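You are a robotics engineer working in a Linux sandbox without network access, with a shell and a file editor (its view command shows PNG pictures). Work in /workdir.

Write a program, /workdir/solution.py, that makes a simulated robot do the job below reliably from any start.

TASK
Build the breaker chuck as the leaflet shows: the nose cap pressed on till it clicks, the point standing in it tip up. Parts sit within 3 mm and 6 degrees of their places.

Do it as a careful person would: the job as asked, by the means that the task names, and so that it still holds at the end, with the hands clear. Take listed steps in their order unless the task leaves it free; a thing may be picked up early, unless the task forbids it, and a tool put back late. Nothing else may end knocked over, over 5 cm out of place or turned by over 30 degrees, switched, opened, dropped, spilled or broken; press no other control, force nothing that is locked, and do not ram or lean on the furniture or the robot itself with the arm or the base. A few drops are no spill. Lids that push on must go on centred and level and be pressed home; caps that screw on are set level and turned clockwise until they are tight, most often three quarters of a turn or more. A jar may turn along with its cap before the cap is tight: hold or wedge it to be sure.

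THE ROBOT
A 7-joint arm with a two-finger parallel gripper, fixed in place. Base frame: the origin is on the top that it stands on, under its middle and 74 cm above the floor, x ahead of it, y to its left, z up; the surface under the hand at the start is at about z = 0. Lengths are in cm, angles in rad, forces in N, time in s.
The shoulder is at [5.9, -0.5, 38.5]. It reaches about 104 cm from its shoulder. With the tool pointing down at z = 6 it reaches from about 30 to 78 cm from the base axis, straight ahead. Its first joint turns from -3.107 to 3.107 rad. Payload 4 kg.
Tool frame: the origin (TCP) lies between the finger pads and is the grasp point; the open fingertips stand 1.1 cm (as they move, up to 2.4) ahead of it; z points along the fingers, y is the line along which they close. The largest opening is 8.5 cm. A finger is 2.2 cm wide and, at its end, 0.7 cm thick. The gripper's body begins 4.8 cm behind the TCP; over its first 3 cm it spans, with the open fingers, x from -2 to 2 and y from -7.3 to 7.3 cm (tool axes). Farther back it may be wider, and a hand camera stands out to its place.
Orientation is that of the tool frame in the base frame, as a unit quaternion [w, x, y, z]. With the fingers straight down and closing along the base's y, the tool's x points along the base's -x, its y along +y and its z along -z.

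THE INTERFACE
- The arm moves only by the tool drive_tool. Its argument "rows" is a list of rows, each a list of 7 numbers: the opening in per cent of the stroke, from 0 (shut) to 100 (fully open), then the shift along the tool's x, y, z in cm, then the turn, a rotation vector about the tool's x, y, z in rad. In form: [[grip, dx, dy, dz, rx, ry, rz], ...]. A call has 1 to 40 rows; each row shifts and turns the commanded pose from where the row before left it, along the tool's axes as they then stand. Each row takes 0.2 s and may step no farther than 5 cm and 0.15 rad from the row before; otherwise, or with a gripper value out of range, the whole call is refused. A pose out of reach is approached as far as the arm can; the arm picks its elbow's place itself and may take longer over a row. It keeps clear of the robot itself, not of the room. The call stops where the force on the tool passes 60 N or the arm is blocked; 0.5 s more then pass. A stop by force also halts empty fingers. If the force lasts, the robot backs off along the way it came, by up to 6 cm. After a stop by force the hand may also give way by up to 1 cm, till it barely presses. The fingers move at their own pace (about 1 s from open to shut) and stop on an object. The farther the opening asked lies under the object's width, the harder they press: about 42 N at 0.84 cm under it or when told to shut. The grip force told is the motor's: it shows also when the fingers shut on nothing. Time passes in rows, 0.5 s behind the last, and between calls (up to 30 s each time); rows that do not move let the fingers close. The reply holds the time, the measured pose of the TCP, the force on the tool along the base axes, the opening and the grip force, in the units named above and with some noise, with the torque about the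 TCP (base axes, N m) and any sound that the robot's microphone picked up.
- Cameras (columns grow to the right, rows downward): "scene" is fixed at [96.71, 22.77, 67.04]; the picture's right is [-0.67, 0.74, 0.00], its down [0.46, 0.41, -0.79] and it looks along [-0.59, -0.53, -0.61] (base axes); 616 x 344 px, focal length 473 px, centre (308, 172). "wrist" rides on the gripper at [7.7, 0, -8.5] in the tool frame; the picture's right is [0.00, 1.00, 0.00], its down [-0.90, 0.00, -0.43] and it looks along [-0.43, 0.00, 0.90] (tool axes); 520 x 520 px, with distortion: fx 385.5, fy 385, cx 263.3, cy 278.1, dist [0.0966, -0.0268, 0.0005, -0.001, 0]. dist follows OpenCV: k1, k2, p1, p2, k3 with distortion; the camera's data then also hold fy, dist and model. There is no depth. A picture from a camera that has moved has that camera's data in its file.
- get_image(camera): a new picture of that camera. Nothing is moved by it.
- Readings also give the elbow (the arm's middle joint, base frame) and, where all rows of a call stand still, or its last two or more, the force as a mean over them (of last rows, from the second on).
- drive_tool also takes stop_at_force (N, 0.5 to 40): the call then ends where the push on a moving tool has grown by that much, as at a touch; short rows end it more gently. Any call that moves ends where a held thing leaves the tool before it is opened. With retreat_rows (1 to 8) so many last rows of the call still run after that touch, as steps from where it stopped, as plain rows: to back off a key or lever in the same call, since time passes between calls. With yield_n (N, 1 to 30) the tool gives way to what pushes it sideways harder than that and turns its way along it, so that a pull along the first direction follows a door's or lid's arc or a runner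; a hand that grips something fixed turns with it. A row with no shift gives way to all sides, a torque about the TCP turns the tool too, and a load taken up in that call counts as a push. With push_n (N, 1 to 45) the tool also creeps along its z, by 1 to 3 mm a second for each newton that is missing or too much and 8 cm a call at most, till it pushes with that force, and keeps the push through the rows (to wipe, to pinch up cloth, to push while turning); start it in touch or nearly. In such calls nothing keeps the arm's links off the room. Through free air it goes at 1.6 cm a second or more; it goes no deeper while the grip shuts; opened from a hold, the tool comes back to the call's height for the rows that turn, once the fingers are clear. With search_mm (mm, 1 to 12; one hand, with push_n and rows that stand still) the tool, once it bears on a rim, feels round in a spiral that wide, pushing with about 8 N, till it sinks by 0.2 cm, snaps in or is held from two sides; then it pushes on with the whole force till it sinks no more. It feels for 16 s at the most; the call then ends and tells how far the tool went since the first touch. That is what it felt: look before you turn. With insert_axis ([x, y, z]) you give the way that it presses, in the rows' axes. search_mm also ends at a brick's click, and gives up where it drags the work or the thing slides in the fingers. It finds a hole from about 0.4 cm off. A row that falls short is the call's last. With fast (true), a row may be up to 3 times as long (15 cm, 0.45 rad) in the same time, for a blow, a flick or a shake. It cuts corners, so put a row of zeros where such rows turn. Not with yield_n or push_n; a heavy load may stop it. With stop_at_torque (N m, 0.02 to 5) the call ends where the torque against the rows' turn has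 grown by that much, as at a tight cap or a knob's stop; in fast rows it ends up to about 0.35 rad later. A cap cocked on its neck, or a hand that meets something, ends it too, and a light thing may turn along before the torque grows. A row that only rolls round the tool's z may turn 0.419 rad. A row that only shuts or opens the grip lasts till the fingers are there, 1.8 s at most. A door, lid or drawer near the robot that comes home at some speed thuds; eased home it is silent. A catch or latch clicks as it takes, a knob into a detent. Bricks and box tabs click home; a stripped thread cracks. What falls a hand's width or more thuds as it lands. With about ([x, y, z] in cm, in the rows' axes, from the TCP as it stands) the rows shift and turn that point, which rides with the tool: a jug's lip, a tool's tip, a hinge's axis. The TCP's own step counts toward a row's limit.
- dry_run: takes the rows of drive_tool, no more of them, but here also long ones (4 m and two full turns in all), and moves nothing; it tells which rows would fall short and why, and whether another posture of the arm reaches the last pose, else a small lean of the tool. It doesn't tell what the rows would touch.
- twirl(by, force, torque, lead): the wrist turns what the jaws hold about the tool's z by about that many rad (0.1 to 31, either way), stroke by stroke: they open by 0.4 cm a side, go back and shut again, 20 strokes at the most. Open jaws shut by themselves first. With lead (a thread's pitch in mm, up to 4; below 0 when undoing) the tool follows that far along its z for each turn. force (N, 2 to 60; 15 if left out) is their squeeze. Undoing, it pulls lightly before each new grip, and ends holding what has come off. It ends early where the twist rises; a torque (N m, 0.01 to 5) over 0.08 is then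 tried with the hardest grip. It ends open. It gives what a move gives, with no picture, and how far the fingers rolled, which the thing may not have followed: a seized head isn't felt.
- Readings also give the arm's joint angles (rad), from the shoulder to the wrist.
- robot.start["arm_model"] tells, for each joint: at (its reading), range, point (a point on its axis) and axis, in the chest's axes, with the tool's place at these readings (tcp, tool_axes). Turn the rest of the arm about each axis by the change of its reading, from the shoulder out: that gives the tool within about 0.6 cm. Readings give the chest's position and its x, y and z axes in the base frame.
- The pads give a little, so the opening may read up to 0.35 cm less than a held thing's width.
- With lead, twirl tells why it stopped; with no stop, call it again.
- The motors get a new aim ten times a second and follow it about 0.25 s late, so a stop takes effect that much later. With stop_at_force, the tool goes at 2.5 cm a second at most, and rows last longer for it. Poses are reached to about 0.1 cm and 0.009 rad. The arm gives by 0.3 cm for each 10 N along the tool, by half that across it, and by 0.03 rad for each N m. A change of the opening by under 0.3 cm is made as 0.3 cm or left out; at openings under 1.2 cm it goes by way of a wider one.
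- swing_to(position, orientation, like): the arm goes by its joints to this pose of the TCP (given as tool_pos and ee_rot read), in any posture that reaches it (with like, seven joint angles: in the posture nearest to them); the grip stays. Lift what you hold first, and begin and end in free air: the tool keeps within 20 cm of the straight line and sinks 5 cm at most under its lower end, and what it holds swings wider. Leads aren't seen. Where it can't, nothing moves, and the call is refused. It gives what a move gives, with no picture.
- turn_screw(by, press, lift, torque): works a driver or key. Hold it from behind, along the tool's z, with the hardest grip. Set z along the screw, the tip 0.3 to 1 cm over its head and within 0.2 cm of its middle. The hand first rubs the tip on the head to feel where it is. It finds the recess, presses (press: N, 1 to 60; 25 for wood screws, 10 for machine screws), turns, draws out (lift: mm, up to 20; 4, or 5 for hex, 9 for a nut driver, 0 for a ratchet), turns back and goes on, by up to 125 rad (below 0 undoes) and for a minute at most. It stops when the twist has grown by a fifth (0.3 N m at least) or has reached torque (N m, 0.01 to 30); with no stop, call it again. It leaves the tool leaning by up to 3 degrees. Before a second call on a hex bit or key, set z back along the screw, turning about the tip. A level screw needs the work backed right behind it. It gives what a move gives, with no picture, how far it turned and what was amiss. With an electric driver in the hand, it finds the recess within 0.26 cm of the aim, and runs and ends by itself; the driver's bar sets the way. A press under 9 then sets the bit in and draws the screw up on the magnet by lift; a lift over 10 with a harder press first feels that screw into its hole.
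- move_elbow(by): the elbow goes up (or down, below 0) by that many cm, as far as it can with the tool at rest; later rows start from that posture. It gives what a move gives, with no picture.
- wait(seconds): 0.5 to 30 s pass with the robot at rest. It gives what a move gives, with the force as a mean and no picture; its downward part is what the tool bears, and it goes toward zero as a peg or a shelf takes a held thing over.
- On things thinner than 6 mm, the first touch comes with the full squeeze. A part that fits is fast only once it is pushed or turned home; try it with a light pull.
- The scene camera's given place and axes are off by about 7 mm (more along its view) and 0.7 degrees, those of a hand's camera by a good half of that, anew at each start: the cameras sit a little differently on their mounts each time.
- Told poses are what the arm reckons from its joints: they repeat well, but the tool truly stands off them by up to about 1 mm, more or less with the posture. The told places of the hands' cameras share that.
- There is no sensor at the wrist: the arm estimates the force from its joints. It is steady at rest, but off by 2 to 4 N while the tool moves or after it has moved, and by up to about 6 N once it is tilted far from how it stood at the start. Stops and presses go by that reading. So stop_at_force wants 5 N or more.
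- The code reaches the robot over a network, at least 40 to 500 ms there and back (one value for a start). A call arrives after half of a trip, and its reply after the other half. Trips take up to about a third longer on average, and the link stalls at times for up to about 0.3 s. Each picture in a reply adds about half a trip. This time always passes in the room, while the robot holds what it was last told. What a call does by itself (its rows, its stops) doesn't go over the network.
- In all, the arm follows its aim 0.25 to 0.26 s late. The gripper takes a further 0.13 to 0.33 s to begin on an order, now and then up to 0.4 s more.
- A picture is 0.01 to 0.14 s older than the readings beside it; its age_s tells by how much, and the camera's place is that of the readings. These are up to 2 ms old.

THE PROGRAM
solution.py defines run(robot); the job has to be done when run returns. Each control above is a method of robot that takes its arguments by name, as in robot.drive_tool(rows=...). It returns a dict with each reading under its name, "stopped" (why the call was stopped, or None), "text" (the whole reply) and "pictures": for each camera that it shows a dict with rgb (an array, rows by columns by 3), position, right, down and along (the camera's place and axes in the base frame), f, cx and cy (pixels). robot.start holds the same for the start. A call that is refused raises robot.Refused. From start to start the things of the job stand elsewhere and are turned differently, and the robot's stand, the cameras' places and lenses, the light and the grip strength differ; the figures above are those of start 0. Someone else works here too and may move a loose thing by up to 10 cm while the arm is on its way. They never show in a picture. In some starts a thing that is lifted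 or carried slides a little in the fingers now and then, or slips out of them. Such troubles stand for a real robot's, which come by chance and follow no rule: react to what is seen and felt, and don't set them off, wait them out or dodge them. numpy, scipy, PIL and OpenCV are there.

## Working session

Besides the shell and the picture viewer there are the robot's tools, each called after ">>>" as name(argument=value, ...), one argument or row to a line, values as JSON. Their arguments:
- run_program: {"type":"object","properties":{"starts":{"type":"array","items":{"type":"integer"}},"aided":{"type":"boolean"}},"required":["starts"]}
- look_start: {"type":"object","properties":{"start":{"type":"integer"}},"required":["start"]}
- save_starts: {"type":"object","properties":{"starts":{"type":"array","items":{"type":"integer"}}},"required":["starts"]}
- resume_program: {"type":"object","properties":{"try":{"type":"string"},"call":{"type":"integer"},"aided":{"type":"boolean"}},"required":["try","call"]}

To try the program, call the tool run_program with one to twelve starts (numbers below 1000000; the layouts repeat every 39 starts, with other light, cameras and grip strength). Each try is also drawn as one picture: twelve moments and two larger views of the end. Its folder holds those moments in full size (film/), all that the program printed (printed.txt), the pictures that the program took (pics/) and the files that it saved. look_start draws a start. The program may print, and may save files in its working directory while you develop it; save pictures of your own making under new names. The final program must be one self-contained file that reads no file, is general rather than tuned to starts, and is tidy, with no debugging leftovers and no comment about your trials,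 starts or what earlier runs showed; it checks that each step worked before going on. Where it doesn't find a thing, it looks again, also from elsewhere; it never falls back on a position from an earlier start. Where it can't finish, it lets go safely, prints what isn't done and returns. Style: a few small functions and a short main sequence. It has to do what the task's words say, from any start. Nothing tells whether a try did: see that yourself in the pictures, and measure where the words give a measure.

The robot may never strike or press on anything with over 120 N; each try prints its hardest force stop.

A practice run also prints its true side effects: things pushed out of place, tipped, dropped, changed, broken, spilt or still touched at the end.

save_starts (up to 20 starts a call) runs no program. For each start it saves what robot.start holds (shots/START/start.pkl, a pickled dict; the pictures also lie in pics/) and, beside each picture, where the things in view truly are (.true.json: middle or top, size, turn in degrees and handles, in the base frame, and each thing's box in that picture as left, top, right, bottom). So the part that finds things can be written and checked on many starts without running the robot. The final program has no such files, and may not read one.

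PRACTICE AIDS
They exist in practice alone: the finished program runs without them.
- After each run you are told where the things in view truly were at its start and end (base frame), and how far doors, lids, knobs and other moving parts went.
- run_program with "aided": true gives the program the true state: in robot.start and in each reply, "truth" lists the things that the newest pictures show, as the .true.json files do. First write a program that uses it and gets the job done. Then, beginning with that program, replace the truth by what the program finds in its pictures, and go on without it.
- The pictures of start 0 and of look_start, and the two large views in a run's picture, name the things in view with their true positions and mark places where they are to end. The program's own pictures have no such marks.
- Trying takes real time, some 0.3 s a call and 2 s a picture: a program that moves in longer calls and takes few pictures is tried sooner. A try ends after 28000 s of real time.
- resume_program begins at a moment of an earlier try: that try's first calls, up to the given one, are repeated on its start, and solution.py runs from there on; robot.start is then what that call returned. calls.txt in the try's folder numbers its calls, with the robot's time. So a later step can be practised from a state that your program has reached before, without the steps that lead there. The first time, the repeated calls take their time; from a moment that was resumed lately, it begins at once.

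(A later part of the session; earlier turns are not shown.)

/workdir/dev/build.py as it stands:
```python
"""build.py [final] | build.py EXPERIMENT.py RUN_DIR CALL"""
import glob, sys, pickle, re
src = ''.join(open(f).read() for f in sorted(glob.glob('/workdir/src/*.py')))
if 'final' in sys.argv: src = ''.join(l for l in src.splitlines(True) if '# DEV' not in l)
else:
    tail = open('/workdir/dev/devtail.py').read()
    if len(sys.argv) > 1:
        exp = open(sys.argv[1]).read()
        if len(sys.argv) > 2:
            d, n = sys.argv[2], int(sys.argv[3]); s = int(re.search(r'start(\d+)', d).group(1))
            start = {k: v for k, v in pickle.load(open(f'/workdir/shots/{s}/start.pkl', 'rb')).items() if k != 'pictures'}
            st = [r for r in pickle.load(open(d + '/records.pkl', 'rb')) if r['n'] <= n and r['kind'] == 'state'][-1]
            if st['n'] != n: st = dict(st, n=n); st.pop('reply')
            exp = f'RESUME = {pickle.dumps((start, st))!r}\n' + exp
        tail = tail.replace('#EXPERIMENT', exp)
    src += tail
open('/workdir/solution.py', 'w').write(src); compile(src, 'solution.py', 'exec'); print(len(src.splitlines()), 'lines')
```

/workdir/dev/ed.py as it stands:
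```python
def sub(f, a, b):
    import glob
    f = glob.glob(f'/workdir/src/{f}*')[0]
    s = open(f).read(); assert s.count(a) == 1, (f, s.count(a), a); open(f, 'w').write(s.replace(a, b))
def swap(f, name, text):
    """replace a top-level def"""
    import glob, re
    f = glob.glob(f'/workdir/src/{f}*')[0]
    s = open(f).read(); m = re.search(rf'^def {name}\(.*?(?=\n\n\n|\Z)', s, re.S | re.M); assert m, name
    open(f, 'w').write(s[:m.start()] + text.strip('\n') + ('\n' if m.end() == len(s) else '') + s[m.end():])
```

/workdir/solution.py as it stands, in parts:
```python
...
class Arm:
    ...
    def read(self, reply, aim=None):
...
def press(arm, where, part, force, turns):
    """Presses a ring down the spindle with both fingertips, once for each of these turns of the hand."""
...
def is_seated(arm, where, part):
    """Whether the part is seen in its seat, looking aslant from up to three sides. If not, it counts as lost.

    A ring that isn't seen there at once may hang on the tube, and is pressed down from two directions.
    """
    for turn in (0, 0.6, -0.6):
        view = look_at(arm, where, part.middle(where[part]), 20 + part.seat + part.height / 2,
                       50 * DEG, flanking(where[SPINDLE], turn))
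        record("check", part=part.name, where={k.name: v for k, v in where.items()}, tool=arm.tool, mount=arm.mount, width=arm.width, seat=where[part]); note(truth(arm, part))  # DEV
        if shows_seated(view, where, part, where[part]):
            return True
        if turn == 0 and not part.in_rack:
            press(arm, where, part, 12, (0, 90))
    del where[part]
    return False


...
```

```bash
cd /workdir && python - <<'E'
exec(open('/workdir/dev/ed.py').read())
sub('70', '''    A ring that isn't seen there at once may hang on the tube, and is pressed down from two directions.
    """
    for turn in (0, 0.6, -0.6):
''', '''    A ring that isn't seen there may hang on the tube, and is pressed down between the looks.
    """
    for turn, presses in ((0, (0, 90)), (0.6, (45, 135)), (-0.6, ())):
''')
sub('70', '''        if turn == 0 and not part.in_rack:
            press(arm, where, part, 12, (0, 90))
''', '''        if presses and not part.in_rack:
            press(arm, where, part, 12, presses)
''')
E
python dev/build.py final; awk 'length>120' solution.py; grep -n "note(\|record(\|truth\|DEV\|state(\|open(\|pickle" solution.py; cp -r src src_v12; cp solution.py final_v10.py; sed -n 1,420p solution.py
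```

```text
1521 lines
"""Builds the breaker chuck: rollers, locking ring, spring, buffer ring, sleeve, nose cap, point.

Things are found by fitting models of their edges and colours to the pictures. `where` maps each thing that
has been found to its pose. A step that fails its check raises Setback and is done anew from a fresh look.
Lengths are in cm. A pose is a 4x4 matrix; a part's origin is the middle of its foot, z up its axis.
"""
from collections import Counter, namedtuple
from contextlib import suppress
from copy import copy
from dataclasses import dataclass, field, replace
from functools import cached_property
from itertools import product

import cv2
import numpy as np
from scipy.optimize import least_squares
from scipy.spatial import ConvexHull
from scipy.spatial.transform import Rotation


# ---------------------------------------------------------------- geometry

X, Y, Z = np.eye(3)
DEG = np.pi / 180
UPRIGHT = np.eye(4)


def unit(v):
    return v / (np.linalg.norm(v, axis=-1, keepdims=True) + 1e-12)


def pose(place=(0, 0, 0), turn=(0, 0, 0)):
    """The pose with this origin and this rotation vector or matrix."""
    T = np.eye(4)
    turn = np.array(turn, float)
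    T[:3, :3], T[:3, 3] = turn if turn.ndim == 2 else cv2.Rodrigues(turn)[0], place
    return T


def inv(T):
    return pose(-T[:3, 3] @ T[:3, :3], T[:3, :3].T)


def apply(T, points):
    return np.asarray(points, float) @ T[:3, :3].T + T[:3, 3]


def shifted(T, by):
    return pose(T[:3, 3] + by, T[:3, :3])


def turn_between(A, B):
    """The rotation vector from A to B, in A's axes."""
    return Rotation.from_matrix(A[:3, :3].T @ B[:3, :3]).as_rotvec()


def heading(v):
    return np.arctan2(v[1], v[0])


def level(angle):
    return np.array([np.cos(angle), np.sin(angle), 0])


def apart(A, B):
    return np.linalg.norm(A[:3, 3] - B[:3, 3])


# ---------------------------------------------------------------- shapes

def circle(r, z, x=0.0, y=0.0):
    """Edge samples (place, direction) of a level circle."""
    a = np.linspace(0, 2 * np.pi, int(12 + 12 * r), endpoint=False)
    return np.c_[x + r * np.cos(a), y + r * np.sin(a), z + 0 * a, -np.sin(a), np.cos(a), 0 * a]


def segment(a, b):
    a, b = np.array(a, float), np.array(b, float)
    n = int(3 + 1.6 * np.linalg.norm(b - a))
    return np.c_[np.linspace(a, b, n + 2)[1:-1], np.tile(unit(b - a), (n, 1))]


def polygon(*corners):
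    return np.vstack([segment(corners[i - 1], c) for i, c in enumerate(corners)])


def rectangle(x, y, z):
    return polygon((x, y, z), (-x, y, z), (-x, -y, z), (x, -y, z))


def painted(colour, samples, count=12):
    """Swatches (place, colour) along these edge samples."""
    picks = np.linspace(0, len(samples), count, endpoint=False).astype(int)
    return np.c_[samples[picks, :3], np.tile(colour, (count, 1))]


def outside(*gaps):
    """Signed distance from a solid, given the gaps to its sides."""
    gaps = np.array(gaps)
    return np.linalg.norm(np.maximum(gaps, 0), axis=0) + np.minimum(gaps.max(0), 0)


@dataclass
class Drum:
    """An upright cylinder or cone, maybe with a bore."""
    r: float
    z0: float
    z1: float
    bore: float = -9.0
    x: float = 0.0
    y: float = 0.0
    taper: float = 0.0      # loss of radius for each cm of height

    def radius(self, z):
        return self.r - self.taper * (z - self.z0)

    def distance(self, P):
        r, z = np.hypot(P[..., 0] - self.x, P[..., 1] - self.y), P[..., 2]
        return outside(np.maximum(r - self.radius(z), self.bore - r), self.z0 - z, z - self.z1)

    def corners(self):
        return np.vstack([circle(self.radius(z), z, self.x, self.y)[:, :3] for z in (self.z0, self.z1)])

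    def flanks(self, eye):
        """The lines that bound it as seen from the eye: two, or none from nearly end on."""
        foot = np.array([self.x, self.y, 0])
        cosine = self.radius(eye[2]) / (np.hypot(*(eye - foot)[:2]) + 1e-9)
        if abs(cosine) > 0.85:
            return []
        sides = [level(heading(eye - foot) + s * np.arccos(cosine)) for s in (1, -1)]
        return [segment(*(foot + z * Z + self.radius(z) * side for z in (self.z0, self.z1))) for side in sides]


class Coil(Drum):
    """A wall of wire, whose turns show from the side."""

    def flanks(self, eye):
        if abs(unit(eye - self.z1 / 2 * Z)[2]) > 0.6:
            return super().flanks(eye)
        turns = np.vstack([circle(self.r, z) for z in np.linspace(self.z0, self.z1, 10)])
        return [turns[turns[:, :2] @ unit(eye[:2]) > 0.45 * self.r]]


class Hull:
    """The convex solid with these corners."""

    def __init__(self, points):
        self.points = np.array(list(points), float)
        self.sides = np.unique(ConvexHull(self.points).equations.round(6), axis=0)

    def distance(self, P):
        return outside(*np.moveaxis(P @ self.sides[:, :3].T + self.sides[:, 3], -1, 0))

    def corners(self):
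        return self.points


def block(x, y, z):
    return Hull(product((-x, x), (-y, y), (0, z)))


@dataclass(eq=False)
class Shape:
    """Solids, their sharp edges, round walls whose outline shows, and swatches of colour."""
    name: str
    solids: list
    edges: list = field(default_factory=list)
    walls: list = field(default_factory=list)
    swatches: list = field(default_factory=list)
    yaw_span: float = 0.0       # half the turn about the vertical after which it looks the same

    @cached_property
    def size(self):
        return np.linalg.norm(np.ptp(np.vstack([s.corners() for s in self.solids]), axis=0)) / 2

    def distance(self, P):
        return np.min([s.distance(P) for s in self.solids], axis=0)

    def hides(self, eye, P):
        steps = np.r_[0.12:4:0.12, 4:14:0.3][:, None, None]
        return (self.distance(P + steps * unit(eye - P)) < -0.03).any(0)

    def outline(self, eye):
        """The edge samples that show from the eye."""
        samples = np.vstack(self.edges + [line for wall in self.walls for line in wall.flanks(eye)])
        return samples[~self.hides(eye, samples[:, :3])]


# ---------------------------------------------------------------- the things

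# Colours are log(red/green), log(blue/green) and log(brightness), all relative to the bench.
BENCH, PAPER, STEEL = (0.01, -0.01, -0.07), (0.16, -0.16, 0.65), (0.16, -0.13, 0.25)
GREEN, TEAL, RED = (-0.05, -0.19, -0.18), (-0.28, -0.12, -0.2), (1.05, -0.23, -0.22)
ORANGE, GREY, BLACK = (0.38, -0.46, 0.12), (0.08, -0.07, -0.3), (0.14, -0.11, -0.57)

TUBE_TOP, POCKET_X, RACK_TOP = 11.0, 2.0, 3.02

SPINDLE = Shape(
    "spindle", [block(5.44, 5.44, 1.05), block(3.8, 3.8, 2.2), Drum(2.9, 0, 3.6), Drum(1.3, 0, TUBE_TOP)],
    [rectangle(5.44, 5.44, 1.05), rectangle(3.8, 3.8, 2.2), circle(2.9, 3.6), circle(0.96, TUBE_TOP)]
    + [circle(0.655, 3.6, s * POCKET_X) for s in (1, -1)]
    + [circle(0.51, 2.48, x, y) for x, y in product((3.05, -3.05), repeat=2)]
    + [circle(0.33, 1.1, c, c) for c in (4.75, -4.75)],
    [Drum(1.29, 4.6, 9.6)],
    [painted(GREEN, rectangle(4.8, 4.8, 1.05), 16), painted(STEEL, circle(2.9, 3), 8)], np.pi / 2)

RACK = Shape("rack", [block(6.72, 2.18, RACK_TOP)], [rectangle(6.72, 2.18, z) for z in (RACK_TOP, 0)], [],
             [painted(ORANGE, rectangle(5.8, 1.4, RACK_TOP), 16)], np.pi / 2)


def leaflet_frame(inset):
    corners = [(s * (21.1 - inset), 15.2 + t * (15.2 - inset)) for s, t in ((1, 1), (-1, 1), (-1, -1), (1, -1))]
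    return polygon(*((x, -9.6 + 0.49 * up, 0.2 + 0.872 * up) for x, up in corners))


LEAFLET = Shape(
    "leaflet", [Hull((x, y, z) for x in (-21.1, 21.1) for y, z in ((-9.7, 0), (5.3, 26.7), (9.7, 0)))],
    [leaflet_frame(0)], [],
    [painted(PAPER, leaflet_frame(2), 24), painted(BENCH, segment((-21, -13, 0), (21, -13, 0)), 8)], np.pi)

STAND = Shape("robot's stand", [Hull(product((-10, 12), (-13.5, 21.5), (0, 10))), Drum(9, 0, 10),
                                Drum(5.5, 0, 42, x=6), Drum(3.5, 0, 120, x=-5.5, y=17.5)])
WALL = Shape("wall along the rack, and the next workplace", [
    Hull(product((-60, 120), (40, 70), (0, 150))), Hull(product((-100, -45), (0, 40), (0, 28)))])
UNSEEN = Shape("room not yet seen", [block(200, 200, 27)])


@dataclass
class Grip:
    """A way to hold a part, told as if it stood upright."""
    width: float                # between the finger pads
    low: float                  # how far over its foot the fingertips end
    tilts: tuple = (12, 0, 24, 36, 44, 52, 60, -12, -24, -36)      # of the tool in degrees, the best first
    squeeze: float = 1.0        # how far under the width the fingers are told to shut
    spare: float = 2.0          # how far over the width they open
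    offset: float = 0.0         # of the TCP from the part's axis, along the line of closing
    bite: float = 2.0           # how far past the axis the pads may reach
    drop: float | None = 0.0    # how far over its seat it is let go; None if the grip only serves to carry
    endwise: bool = False       # the pads are on its ends; `low` is then told as if it lay on its side

    @property
    def release(self):
        """The opening that lets go."""
        return self.width + min(self.spare, 1.5)


@dataclass(eq=False, kw_only=True)
class Part(Shape):
    width: float
    height: float
    grips: list                 # for when it stands, the best first
    side_grips: list            # for when it lies
    seat: float                 # height of its foot when it is in place
    entry: float = TUBE_TOP     # height of the rim that its foot has to pass
    two_way: bool = False       # both ends are alike
    in_rack: tuple = ()         # the place of its foot in the rack

    def __post_init__(self):
        self.flip = pose(self.height * Z, np.pi * X)
        # how it may rest on the bench, and how else it may come to rest: on or in the rack, or leaning
        tips = (0, 90) if self.two_way else (0, 90, -90, 180)
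        self.rests = [self.tipped(a) for a in tips]
        if self.in_rack:
            self.odd_rests = [shifted(rest, RACK_TOP * Z) for rest in self.rests] + [pose(self.in_rack * Z)]
            self.odd_rests += [self.tipped(a) for a in (-62, -35, 35, 62) if self.two_way]
        else:
            self.odd_rests = [self.tipped(a + b) for a in tips[::3] for b in (-30, -15, 15, 30)]

    def middle(self, T):
        return apply(T, self.height / 2 * Z)

    def tipped(self, degrees):
        """Its pose on the bench when it is tipped by this angle."""
        turn = pose(turn=degrees * DEG * Y)
        rise = np.abs(turn[2, [0, 2]]) @ [self.width, self.height] / 2
        return shifted(turn, rise * Z - self.middle(turn))

    def frame(self, grip):
        """The frame in which the grip is told, in the part's own."""
        return pose([-self.width / 2, 0, self.height / 2], np.c_[Y, Z, X]) if grip.endwise else UPRIGHT


def ring_part(name, colour, width, height, rims, wall, grips, hollow=0.0, **handling):
    """A ring, or a cup with this hollow under a thin lid.

    Its rims (radius, height) begin with the outer and the inner one of its top face.
    """
    top, bore, lid = rims[0][0], min(rim[0] for rim in rims), height - 0.4
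    rims = rims + ([(hollow, 0.08), (hollow, lid), (bore, lid)] if hollow else [])
    solids = [Drum(wall.r - 0.03, 0.1, height - 0.3, max(bore, hollow) + 0.05),
              Drum(top, lid + 0.05, height - 0.03, bore + 0.12)]
    side_grips = [replace(grips[-1], tilts=(44, 52, 60, -36, 90)),
                  Grip(height, width - 1.6, (0,), grips[0].squeeze, drop=None, endwise=True)]
    beside = [segment((0, y, 0), (0, y, height / 2)) for y in (width / 2 + 1.2, -width / 2 - 1.2)]
    swatches = [painted(colour, circle((top + rims[1][0]) / 2, height - 0.2), 10), painted(BENCH, np.vstack(beside), 4)]
    return Part(name, solids, [circle(*rim) for rim in rims], [wall], swatches, width=width, height=height,
                grips=grips, side_grips=side_grips, two_way=not hollow, **handling)


ROLLERS = [Part(name, [Drum(0.6, 0.15, 2.65), Drum(0.47, 0, 2.8)],
                [circle(0.45, 2.8), circle(0.6, 2.65), circle(0.6, 0.15)], [Drum(0.6, 0.2, 2.6)],
                [painted(STEEL, circle(0.25, 2.8), 7)], width=1.2, height=2.8,
                grips=[Grip(1.2, 1.25, (-15, -12, -20, -25, -30, -35), bite=0.5)],
                side_grips=[Grip(1.2, 0.7, (-35, -45, 45, 55, -60, -90, 90), spare=1.2, bite=0.5, drop=0.55),
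                            Grip(2.8, 0.15, (0, 12, -12), spare=1.4, bite=0.3, drop=None, endwise=True)],
                seat=2.4, entry=3.6, two_way=True, in_rack=(x, 0, 2))
           for name, x in (("first locking roller", 4.36), ("second locking roller", 0.21))]
RING = ring_part("locking ring", GREY, 5.97, 2.1, [(2.94, 2.07), (1.35, 2.07), (2.95, 0.07)], Drum(2.96, 0.2, 1.7),
                 [Grip(5.97, 1.1)], hollow=2.66, seat=3.6)
SPRING = ring_part("coil spring", STEEL, 3.6, 2.4, [(1.79, 2.4), (1.43, 2.4), (1.75, 0.11)], Coil(1.78, 0.2, 2.2),
                   [Grip(3.6, 0.5)], seat=5.7)
BUFFER = ring_part("buffer ring", RED, 4.0, 1.1, [(1.87, 1.1), (1.42, 1.11), (2.0, 0.11), (1.33, 0.08)],
                   Drum(1.98, 0.2, 0.7),
                   [Grip(1.1, 0.5, (0,), squeeze=0.15, spare=1.0, offset=1.45, drop=2.45),
                    Grip(4.0, 0.15, squeeze=0.8, drop=None)],
                   seat=8.1)
SLEEVE = ring_part("grip sleeve", TEAL, 5.35, 4.0, [(2.37, 4.0), (1.36, 3.92), (2.65, 3.69), (2.63, 0.03)],
                   Drum(2.55, 0.9, 3.4), [Grip(5.35, 1.8)], hollow=2.04, seat=5.7)
CAP = ring_part("nose cap", BLACK, 3.8, 1.7, [(1.59, 1.7), (1.04, 1.72), (1.9, 0.08)], Drum(1.88, 0.2, 1.3),
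                [Grip(3.8, 0.3, squeeze=0.27, drop=0.2)], hollow=1.44, seat=9.8)
SHAFT, TIP = Drum(0.89, 0.1, 11.2), Drum(0.89, 11.2, 15.9, taper=0.17)
POINT = Part("point", [SHAFT, TIP], [circle(0.9, 6.4), circle(0.88, 0.1)], [replace(SHAFT, z0=3.2), TIP],
             [painted(GREY, segment((0, 0, 7), (0, 0, 14)), 6), painted(STEEL, segment((0, 0, 1), (0, 0, 6)), 4),
              painted(BENCH, polygon((0, 2, 10), (0, 0, 19), (0, -2, 10))[:-9], 6)],
             width=1.8, height=16.0, grips=[Grip(1.8, 9.3)],
             side_grips=[Grip(1.8, 5.85, (-35, -45, 45, 55, 65, -60, -90, 90), spare=1.4, bite=0.78, drop=0.6)],
             seat=6.0, entry=11.5, in_rack=(-4.35, 0, 0.4))

STEPS = [*ROLLERS, RING, SPRING, BUFFER, SLEEVE, CAP, POINT]


# ---------------------------------------------------------------- pictures

def sample(image, uv, mode=cv2.INTER_LINEAR):
    """The image's values at pixels uv; zero off the picture."""
    flat = np.clip(uv, -9, 9999).astype(np.float32).reshape(-1, 2)
    rows = np.resize(flat, (len(flat) // 1000 + 1, 1000, 2))
    values = cv2.remap(image, rows, None, mode).reshape(-1, *image.shape[2:])
    return values[:len(flat)].reshape(uv.shape[:-1] + image.shape[2:])


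def edge_directions(tone):
    """Per pixel: the doubled angle of its edge as a vector, of length 1 where the edge is clear."""
    gx, gy = (cv2.Sobel(tone, cv2.CV_32F, *d, scale=1 / 8) for d in ((1, 0), (0, 1)))
    xx, yy, xy = (gx * gx).sum(2), (gy * gy).sum(2), (gx * gy).sum(2)
    return np.dstack([xx - yy, 2 * xy]) / (xx + yy + 0.025 ** 2)[..., None]


def bench_relative(rgb):
    """The picture's colours relative to the bench round them, which is the bluest large area."""
    r, g, b = np.moveaxis(np.log(cv2.GaussianBlur(rgb, (0, 0), 0.7) + 6), -1, 0)
    colour = np.dstack([r - g, b - g, (r + g + b) / 3])
    blueness = 2 * b - r - g - (colour[..., 2] < np.percentile(colour[..., 2], 20))
    colour -= np.median(colour[blueness >= np.percentile(blueness, 75)], axis=0)
    bench = np.exp(-((colour / np.float32([0.08, 0.06, 0.8])) ** 4).sum(-1))
    colour[..., 2] -= cv2.blur(bench * colour[..., 2], (101, 101)) / (cv2.blur(bench, (101, 101)) + 0.02)
    return colour


class View:
    """A picture with its camera's pose and lens. `blind` marks the pixels to ignore."""

    def __init__(self, picture):
        axes = np.array([picture[k] for k in ("right", "down", "along")]).T
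        self.camera = pose(picture["position"], Rotation.from_matrix(axes).as_matrix())
        self.focal = np.array([picture["f"], picture.get("fy", picture["f"])])
        self.centre = np.array([picture["cx"], picture["cy"]])
        self.dist = np.array(picture.get("dist", np.zeros(5)), float)
        self.rgb = picture["rgb"].astype(np.float32)
        self.tone = cv2.GaussianBlur(np.sqrt(self.rgb / np.median(self.rgb) + 0.04), (0, 0), 0.7)
        self.colour = bench_relative(self.rgb)
        self.grain = edge_directions(self.tone)
        warmth = self.colour[..., 0] - self.colour[..., 1]
        warm = np.maximum((warmth - 0.06) / 0.16, (self.rgb[..., 0] - 235) / 10)
        self.steel = np.minimum(warm, (0.65 - warmth) / 0.2).clip(0, 1)     # 0 on the bench and on the rack
        self.blind = np.zeros(self.rgb.shape[:2], np.uint8)

    @property
    def eye(self):
        return self.camera[:3, 3]

    def pixel_size(self, place):
        return np.linalg.norm(place - self.eye) / self.focal[0]

    def project(self, P):
        Q = (P - self.eye) @ self.camera[:3, :3]
        depth = np.maximum(Q[..., 2], 1e-3)
        x, y = Q[..., 0] / depth, Q[..., 1] / depth
        k1, k2, p1, p2, k3 = self.dist
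        r = np.minimum(x * x + y * y, 2)
        bent = [x * k + 2 * p1 * x * y + p2 * (r + 2 * x * x), y * k + p1 * (r + 2 * y * y) + 2 * p2 * x * y]
        return np.stack(bent, -1) * self.focal + self.centre

    def shows(self, uv):
        return sample(1 - self.blind, uv, cv2.INTER_NEAREST) > 0

    def in_front(self, corners):
        """Corners of that part of a convex solid which lies in front of the camera."""
        depth = (corners - self.eye) @ self.camera[:3, 2] - 2
        front, back = corners[depth > 0], corners[depth <= 0, None]
        share = depth[depth > 0] / (depth[depth > 0] - depth[depth <= 0, None])
        return np.vstack([front, *(front + share[..., None] * (back - front))])

    def without(self, things, rim=1):
        """A copy that is blind where these (shape, pose) things are."""
        view = copy(self)
        view.blind = np.zeros_like(self.blind)
        for shape, T in things:
            for solid in shape.solids:
                P = self.in_front(apply(T, solid.corners()))
                if len(P):
                    uv = self.project(P)
                    uv /= np.maximum(np.abs(uv).max(1, keepdims=True) / 9000, 1)
                    cv2.fillConvexPoly(view.blind, cv2.convexHull(uv.round().astype(np.int32)), 1)
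        view.blind = cv2.dilate(view.blind, np.ones((2 * rim + 1,) * 2)) | self.blind
        return view

    def trace(self, samples):
        """Pixels and picture normals of edge samples."""
```

>>> run_program(
  starts=[264,265,266,267,268,269,270,271,272,273,274,275],
)

```text
start 264: the program ran to its end; ended at 524 s after 258 calls; force stops 0; side effects: none; picture: runs/058_start264/film.png
truly, at the start (base frame, cm): locking roller middle [35.3, 35.6, 3.4], turned 9.0 degrees; locking roller middle [39.5, 36.3, 3.4], turned 9.0 degrees; locking ring middle [70.1, 41.6, 1.1], turned -43.0 degrees; coil spring middle [45.5, 43.2, 1.2], turned -45.0 degrees; buffer ring middle [61.4, 44.6, 0.6], turned 26.0 degrees; grip sleeve middle [62.2, 22.8, 2.0], turned -170.0 degrees; short breaker point middle [30.8, 34.9, 8.4], turned 9.0 degrees; rubber nose cap middle [53.0, 22.6, 0.9], turned 42.0 degrees; chuck leaflet middle [60.2, 63.0, 13.3], turned 10.0 degrees
truly, at the end (base frame, cm): locking ring middle [54.6, 34.6, 4.7], turned -31.0 degrees; grip sleeve middle [54.5, 34.7, 7.7], turned -142.0 degrees; short breaker point middle [54.5, 34.6, 14.0], turned 39.0 degrees; rubber nose cap middle [54.5, 34.6, 10.7], turned 81.0 degrees
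Trying again: the locking ring slipped in the fingers.
Trying again: the fingers met something at the grip sleeve.
The chuck is built.

start 265: the program ran to its end; ended at 428 s after 228 calls; force stops 0; side effects: none; picture: runs/058_start265/film.png
truly, at the start (base frame, cm): locking roller middle [63.8, 34.7, 3.4], turned -126.0 degrees; locking roller middle [61.4, 31.3, 3.4], turned -126.0 degrees; locking ring middle [39.6, -0.4, 1.1], turned -12.0 degrees; coil spring middle [53.0, 4.4, 1.2], turned 76.0 degrees; buffer ring middle [40.3, 15.0, 0.6], turned 162.0 degrees; grip sleeve middle [63.8, 24.1, 2.0], turned 125.0 degrees; short breaker point middle [66.5, 38.4, 8.4], turned -126.0 degrees; rubber nose cap middle [75.6, 37.6, 0.9], turned 116.0 degrees
truly, at the end (base frame, cm): locking ring middle [49.5, 21.8, 4.7], turned 27.0 degrees; grip sleeve middle [49.6, 21.8, 7.7], turned 135.0 degrees; short breaker point middle [49.6, 21.9, 14.0], turned -124.0 degrees; rubber nose cap middle [49.6, 21.9, 10.7], turned 105.0 degrees
The chuck is built.

start 266: the program ran to its end; ended at 531 s after 287 calls; force stops 0; side effects: none; picture: runs/058_start266/film.png
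truly, at the start (base frame, cm): locking roller middle [35.3, 35.6, 3.4], turned 9.0 degrees; locking roller middle [39.5, 36.3, 3.4], turned 9.0 degrees; locking ring middle [64.2, 32.6, 1.1], turned 159.0 degrees; coil spring middle [43.7, 24.6, 1.2], turned -6.0 degrees; buffer ring middle [72.0, 46.1, 0.6], turned 4.0 degrees; grip sleeve middle [89.3, 38.5, 2.0], turned -159.0 degrees; short breaker point middle [30.8, 34.9, 8.4], turned 9.0 degrees; rubber nose cap middle [51.6, 44.5, 0.9], turned 53.0 degrees; chuck leaflet middle [48.7, 64.7, 13.3], turned 14.0 degrees
truly, at the end (base frame, cm): locking ring middle [54.5, 34.7, 4.7], turned 167.0 degrees; grip sleeve middle [54.6, 34.7, 7.7], turned -151.0 degrees; short breaker point middle [54.5, 34.6, 14.0], turned 33.0 degrees; rubber nose cap middle [54.5, 34.6, 10.7], turned 46.0 degrees
Trying again: the point slipped in the fingers.
The chuck is built.

start 267: the program ran to its end; ended at 444 s after 240 calls; force stops 0; side effects: none; picture: runs/058_start267/film.png
truly, at the start (base frame, cm): locking roller middle [40.3, 25.6, 3.4], turned 9.0 degrees; locking roller middle [44.5, 26.3, 3.4], turned 9.0 degrees; locking ring middle [67.7, 37.1, 1.1], turned -72.0 degrees; coil spring middle [50.4, 23.9, 1.2], turned -107.0 degrees; buffer ring middle [43.6, 34.8, 0.6], turned 163.0 degrees; grip sleeve middle [88.9, 28.1, 2.0], turned -24.0 degrees; short breaker point middle [35.8, 24.9, 8.4], turned 9.0 degrees; rubber nose cap middle [58.6, 7.3, 0.9], turned 44.0 degrees; chuck leaflet middle [60.5, 55.4, 13.3], turned 3.0 degrees
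truly, at the end (base frame, cm): locking ring middle [59.6, 24.6, 4.7], turned -74.0 degrees; grip sleeve middle [59.5, 24.7, 7.7], turned -120.0 degrees; short breaker point middle [59.5, 24.6, 14.0], turned 69.0 degrees; rubber nose cap middle [59.5, 24.6, 10.7], turned 49.0 degrees
The chuck is built.

start 268: the program ran to its end; ended at 522 s after 280 calls; force stops 0; side effects: none; picture: runs/058_start268/film.png
truly, at the start (base frame, cm): locking roller middle [30.3, 25.6, 3.4], turned 9.0 degrees; locking roller middle [34.5, 26.3, 3.4], turned 9.0 degrees; locking ring middle [40.6, 37.1, 1.1], turned 58.0 degrees; coil spring middle [61.5, 21.8, 1.2], turned 48.0 degrees; buffer ring middle [61.5, 34.3, 0.6], turned 158.0 degrees; grip sleeve middle [72.2, 33.4, 2.0], turned 31.0 degrees; short breaker point middle [25.8, 24.9, 8.4], turned 9.0 degrees; rubber nose cap middle [37.9, 18.8, 0.9], turned 35.0 degrees; chuck leaflet middle [44.1, 53.5, 13.3], turned 0.0 degrees
truly, at the end (base frame, cm): locking ring middle [49.5, 24.7, 4.7], turned 23.0 degrees; grip sleeve middle [49.4, 24.6, 7.7], turned 43.0 degrees; short breaker point middle [49.5, 24.6, 14.0], turned -81.0 degrees; rubber nose cap middle [49.5, 24.6, 10.7], turned -16.0 degrees
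Trying again: the first locking roller slipped in the fingers.
Trying again: the first locking roller isn't where it was thought to be.
Trying again: the buffer ring isn't between the fingers.
The chuck is built.

start 269: the program ran to its end; ended at 470 s after 231 calls; force stops 0; side effects: none; picture: runs/058_start269/film.png
truly, at the start (base frame, cm): locking roller middle [30.3, 25.6, 3.4], turned 9.0 degrees; locking roller middle [34.5, 26.3, 3.4], turned 9.0 degrees; locking ring middle [30.8, 35.7, 1.1], turned 145.0 degrees; coil spring middle [60.6, 16.2, 1.2], turned -73.0 degrees; buffer ring middle [70.2, 32.6, 0.6], turned -51.0 degrees; grip sleeve middle [52.4, 37.3, 2.0], turned -27.0 degrees; short breaker point middle [25.8, 24.9, 8.4], turned 9.0 degrees; rubber nose cap middle [16.6, 17.0, 0.9], turned 28.0 degrees; chuck leaflet middle [49.2, 56.1, 13.3], turned 9.0 degrees
truly, at the end (base frame, cm): locking ring middle [49.5, 24.6, 4.7], turned 109.0 degrees; grip sleeve middle [49.5, 24.7, 7.7], turned -17.0 degrees; short breaker point middle [49.5, 24.6, 14.0], turned -82.0 degrees; rubber nose cap middle [49.5, 24.6, 10.7], turned -158.0 degrees
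The chuck is built.

start 270: the program ran to its end; ended at 419 s after 226 calls; force stops 0; side effects: none; picture: runs/058_start270/film.png
truly, at the start (base frame, cm): locking roller middle [30.3, 25.6, 3.4], turned 9.0 degrees; locking roller middle [34.5, 26.3, 3.4], turned 9.0 degrees; locking ring middle [62.8, 19.6, 1.1], turned -25.0 degrees; coil spring middle [41.1, 35.4, 1.2], turned 1.0 degrees; buffer ring middle [46.8, 14.0, 0.6], turned 19.0 degrees; grip sleeve middle [73.3, 24.0, 2.0], turned -50.0 degrees; short breaker point middle [25.8, 24.9, 8.4], turned 9.0 degrees; rubber nose cap middle [25.5, 34.6, 0.9], turned 37.0 degrees; chuck leaflet middle [50.1, 52.1, 13.3], turned -8.0 degrees
truly, at the end (base frame, cm): locking ring middle [49.5, 24.7, 4.7], turned 14.0 degrees; grip sleeve middle [49.6, 24.7, 7.7], turned -26.0 degrees; short breaker point middle [49.5, 24.6, 14.0], turned -81.0 degrees; rubber nose cap middle [49.5, 24.6, 10.7], turned 1.0 degrees
The chuck is built.

start 271: the program ran to its end; ended at 500 s after 246 calls; force stops 0; side effects: none; picture: runs/058_start271/film.png
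truly, at the start (base frame, cm): locking roller middle [35.3, 35.6, 3.4], turned 9.0 degrees; locking roller middle [39.5, 36.3, 3.4], turned 9.0 degrees; locking ring middle [71.0, 39.7, 1.1], turned -176.0 degrees; coil spring middle [75.0, 23.4, 1.2], turned 170.0 degrees; buffer ring middle [66.9, 28.6, 0.6], turned -128.0 degrees; grip sleeve middle [85.0, 39.7, 2.0], turned -60.0 degrees; short breaker point middle [30.8, 34.9, 8.4], turned 9.0 degrees; rubber nose cap middle [35.0, 42.1, 0.9], turned -153.0 degrees; chuck leaflet middle [53.9, 61.9, 13.3], turned 18.0 degrees
truly, at the end (base frame, cm): locking ring middle [54.6, 34.6, 4.7], turned 178.0 degrees; grip sleeve middle [54.5, 34.7, 7.7], turned 54.0 degrees; short breaker point middle [54.5, 34.6, 14.0], turned 39.0 degrees; rubber nose cap middle [54.5, 34.6, 10.7], turned -130.0 degrees
Trying again: the buffer ring slipped in the fingers.
The chuck is built.

start 272: the program ran to its end; ended at 509 s after 245 calls; force stops 0; side effects: none; picture: runs/058_start272/film.png
truly, at the start (base frame, cm): locking roller middle [25.3, 20.6, 3.4], turned 9.0 degrees; locking roller middle [29.5, 21.3, 3.4], turned 9.0 degrees; locking ring middle [57.8, 32.4, 1.1], turned -147.0 degrees; coil spring middle [62.6, 11.9, 1.2], turned -53.0 degrees; buffer ring middle [68.0, 25.2, 0.6], turned 66.0 degrees; grip sleeve middle [45.8, 32.4, 2.0], turned -22.0 degrees; short breaker point middle [20.8, 19.9, 8.4], turned 9.0 degrees; rubber nose cap middle [35.8, 32.0, 0.9], turned -108.0 degrees; chuck leaflet middle [39.5, 51.1, 13.3], turned 9.0 degrees
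truly, at the end (base frame, cm): locking ring middle [44.6, 19.5, 4.7], turned 133.0 degrees; grip sleeve middle [44.6, 19.7, 7.7], turned -27.0 degrees; short breaker point middle [44.5, 19.6, 14.0], turned -66.0 degrees; rubber nose cap middle [44.5, 19.6, 10.7], turned -114.0 degrees; chuck leaflet middle [39.5, 51.1, 13.3], turned 9.0 degrees
Trying again: the nose cap isn't between the fingers.
The chuck is built.

start 273: the program ran to its end; ended at 487 s after 248 calls; force stops 0; side effects: none; picture: runs/058_start273/film.png
truly, at the start (base frame, cm): locking roller middle [69.7, -20.6, 3.4], turned -171.0 degrees; locking roller middle [65.5, -21.3, 3.4], turned -171.0 degrees; locking ring middle [48.7, -32.3, 1.1], turned -19.0 degrees; coil spring middle [18.8, -28.6, 1.2], turned -153.0 degrees; buffer ring middle [28.9, -37.9, 0.6], turned -36.0 degrees; grip sleeve middle [27.1, -14.5, 2.0], turned -75.0 degrees; short breaker point middle [74.2, -19.9, 8.4], turned -171.0 degrees; rubber nose cap middle [29.3, -28.2, 0.9], turned -6.0 degrees; chuck leaflet middle [55.5, -51.1, 13.3], turned -171.0 degrees
truly, at the end (base frame, cm): locking ring middle [50.5, -19.7, 4.7], turned -56.0 degrees; grip sleeve middle [50.4, -19.5, 7.7], turned -67.0 degrees; short breaker point middle [50.5, -19.6, 14.0], turned -171.0 degrees; rubber nose cap middle [50.5, -19.6, 10.7], turned 77.0 degrees
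The chuck is built.

start 274: the program ran to its end; ended at 458 s after 228 calls; force stops 0; side effects: none; picture: runs/058_start274/film.png
truly, at the start (base frame, cm): locking roller middle [25.3, 30.6, 3.4], turned 9.0 degrees; locking roller middle [29.5, 31.3, 3.4], turned 9.0 degrees; locking ring middle [36.6, 13.0, 1.1], turned -38.0 degrees; coil spring middle [69.7, 33.9, 1.2], turned -152.0 degrees; buffer ring middle [69.7, 26.7, 0.6], turned 113.0 degrees; grip sleeve middle [58.0, 32.4, 2.0], turned -114.0 degrees; short breaker point middle [20.8, 29.9, 8.4], turned 9.0 degrees; rubber nose cap middle [27.0, 37.7, 0.9], turned 9.0 degrees; chuck leaflet middle [34.6, 57.3, 13.3], turned 14.0 degrees; circuit board middle [-20.4, 33.5, 0.7], turned 12.0 degrees
truly, at the end (base frame, cm): locking ring middle [44.5, 29.7, 4.7], turned -59.0 degrees; grip sleeve middle [44.5, 29.6, 7.7], turned -74.0 degrees; short breaker point middle [44.5, 29.6, 14.0], turned -66.0 degrees; rubber nose cap middle [44.5, 29.6, 10.7], turned 17.0 degrees
The chuck is built.

start 275: the program ran to its end; ended at 460 s after 245 calls; force stops 0; side effects: none; picture: runs/058_start275/film.png
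truly, at the start (base frame, cm): locking ring middle [53.7, 42.7, 1.1], turned 55.0 degrees; coil spring middle [41.1, 47.7, 1.2], turned -110.0 degrees; buffer ring middle [31.3, 18.8, 0.6], turned 144.0 degrees; grip sleeve middle [57.9, 23.2, 2.0], turned 80.0 degrees; short breaker point middle [20.8, 34.9, 8.4], turned 9.0 degrees; rubber nose cap middle [63.2, 36.8, 0.9], turned 131.0 degrees
truly, at the end (base frame, cm): locking ring middle [44.6, 34.7, 4.7], turned 64.0 degrees; grip sleeve middle [44.6, 34.6, 7.7], turned 105.0 degrees; short breaker point middle [44.5, 34.6, 14.0], turned 38.0 degrees; rubber nose cap middle [44.5, 34.6, 10.7], turned 125.0 degrees
Trying again: the coil spring slipped in the fingers.
The chuck is built.
```

```bash
cd /workdir && cat dev/sheet.py; python dev/sheet.py 058
```

```text
"""sheet.py BATCH : the last slanted check picture of the rollers and of the buffer ring (with the spring), for each try"""
import sys, glob, json, re, numpy as np, cv2
tiles=[]
for d in sorted(glob.glob(f'/workdir/runs/{sys.argv[1]}_start*'), key=lambda d:int(d.split('start')[-1])):
    P=[]
    for f in sorted(glob.glob(d+'/pics/*_wrist.json')):
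        j=json.load(open(f)); P.append((f,np.array(j['position']),np.array(j['along'])))
    f,p,a=P[-1]; c=p+a*(14-p[2])/a[2]
    row=[]
    for z,off in ((3.8,2.0),(8.65,0)):
        ok=[f for f,p,a in P if abs(np.linalg.norm((p+a*(z-p[2])/a[2]-c)[:2])-off)<0.35 and 0.3<-a[2]<0.95 and 21<(z-p[2])/a[2]<36]
        if z<4:
            ok=[f for f in ok if int(f.split("/")[-1][:3])<150] or ok
            later=[f for f,p,a in P if np.linalg.norm((p+a*(4.65-p[2])/a[2]-c)[:2])<0.25 and 0.3<-a[2]<0.9 and f>ok[0]] if ok else []
            ok=[f for f in ok if not later or f<later[0]]
        im=cv2.imread(ok[-1][:-5]+'.png')[278-95:278+95,263-80:263+80] if ok else np.zeros((190,160,3),np.uint8)
        im=cv2.resize(im,None,fx=1.3,fy=1.3,interpolation=cv2.INTER_CUBIC)
        cv2.putText(im,d.split('start')[-1]+(' '+ok[-1].split('/')[-1][:3] if ok else ''),(3,14),0,0.5,(0,255,255),1); row.append(im)
    tiles.append(np.hstack(row))
while len(tiles)%3: tiles.append(0*tiles[0])
cv2.imwrite('/workdir/view/a.png',np.vstack([np.hstack(tiles[i:i+3]) for i in range(0,len(tiles),3)]))
```

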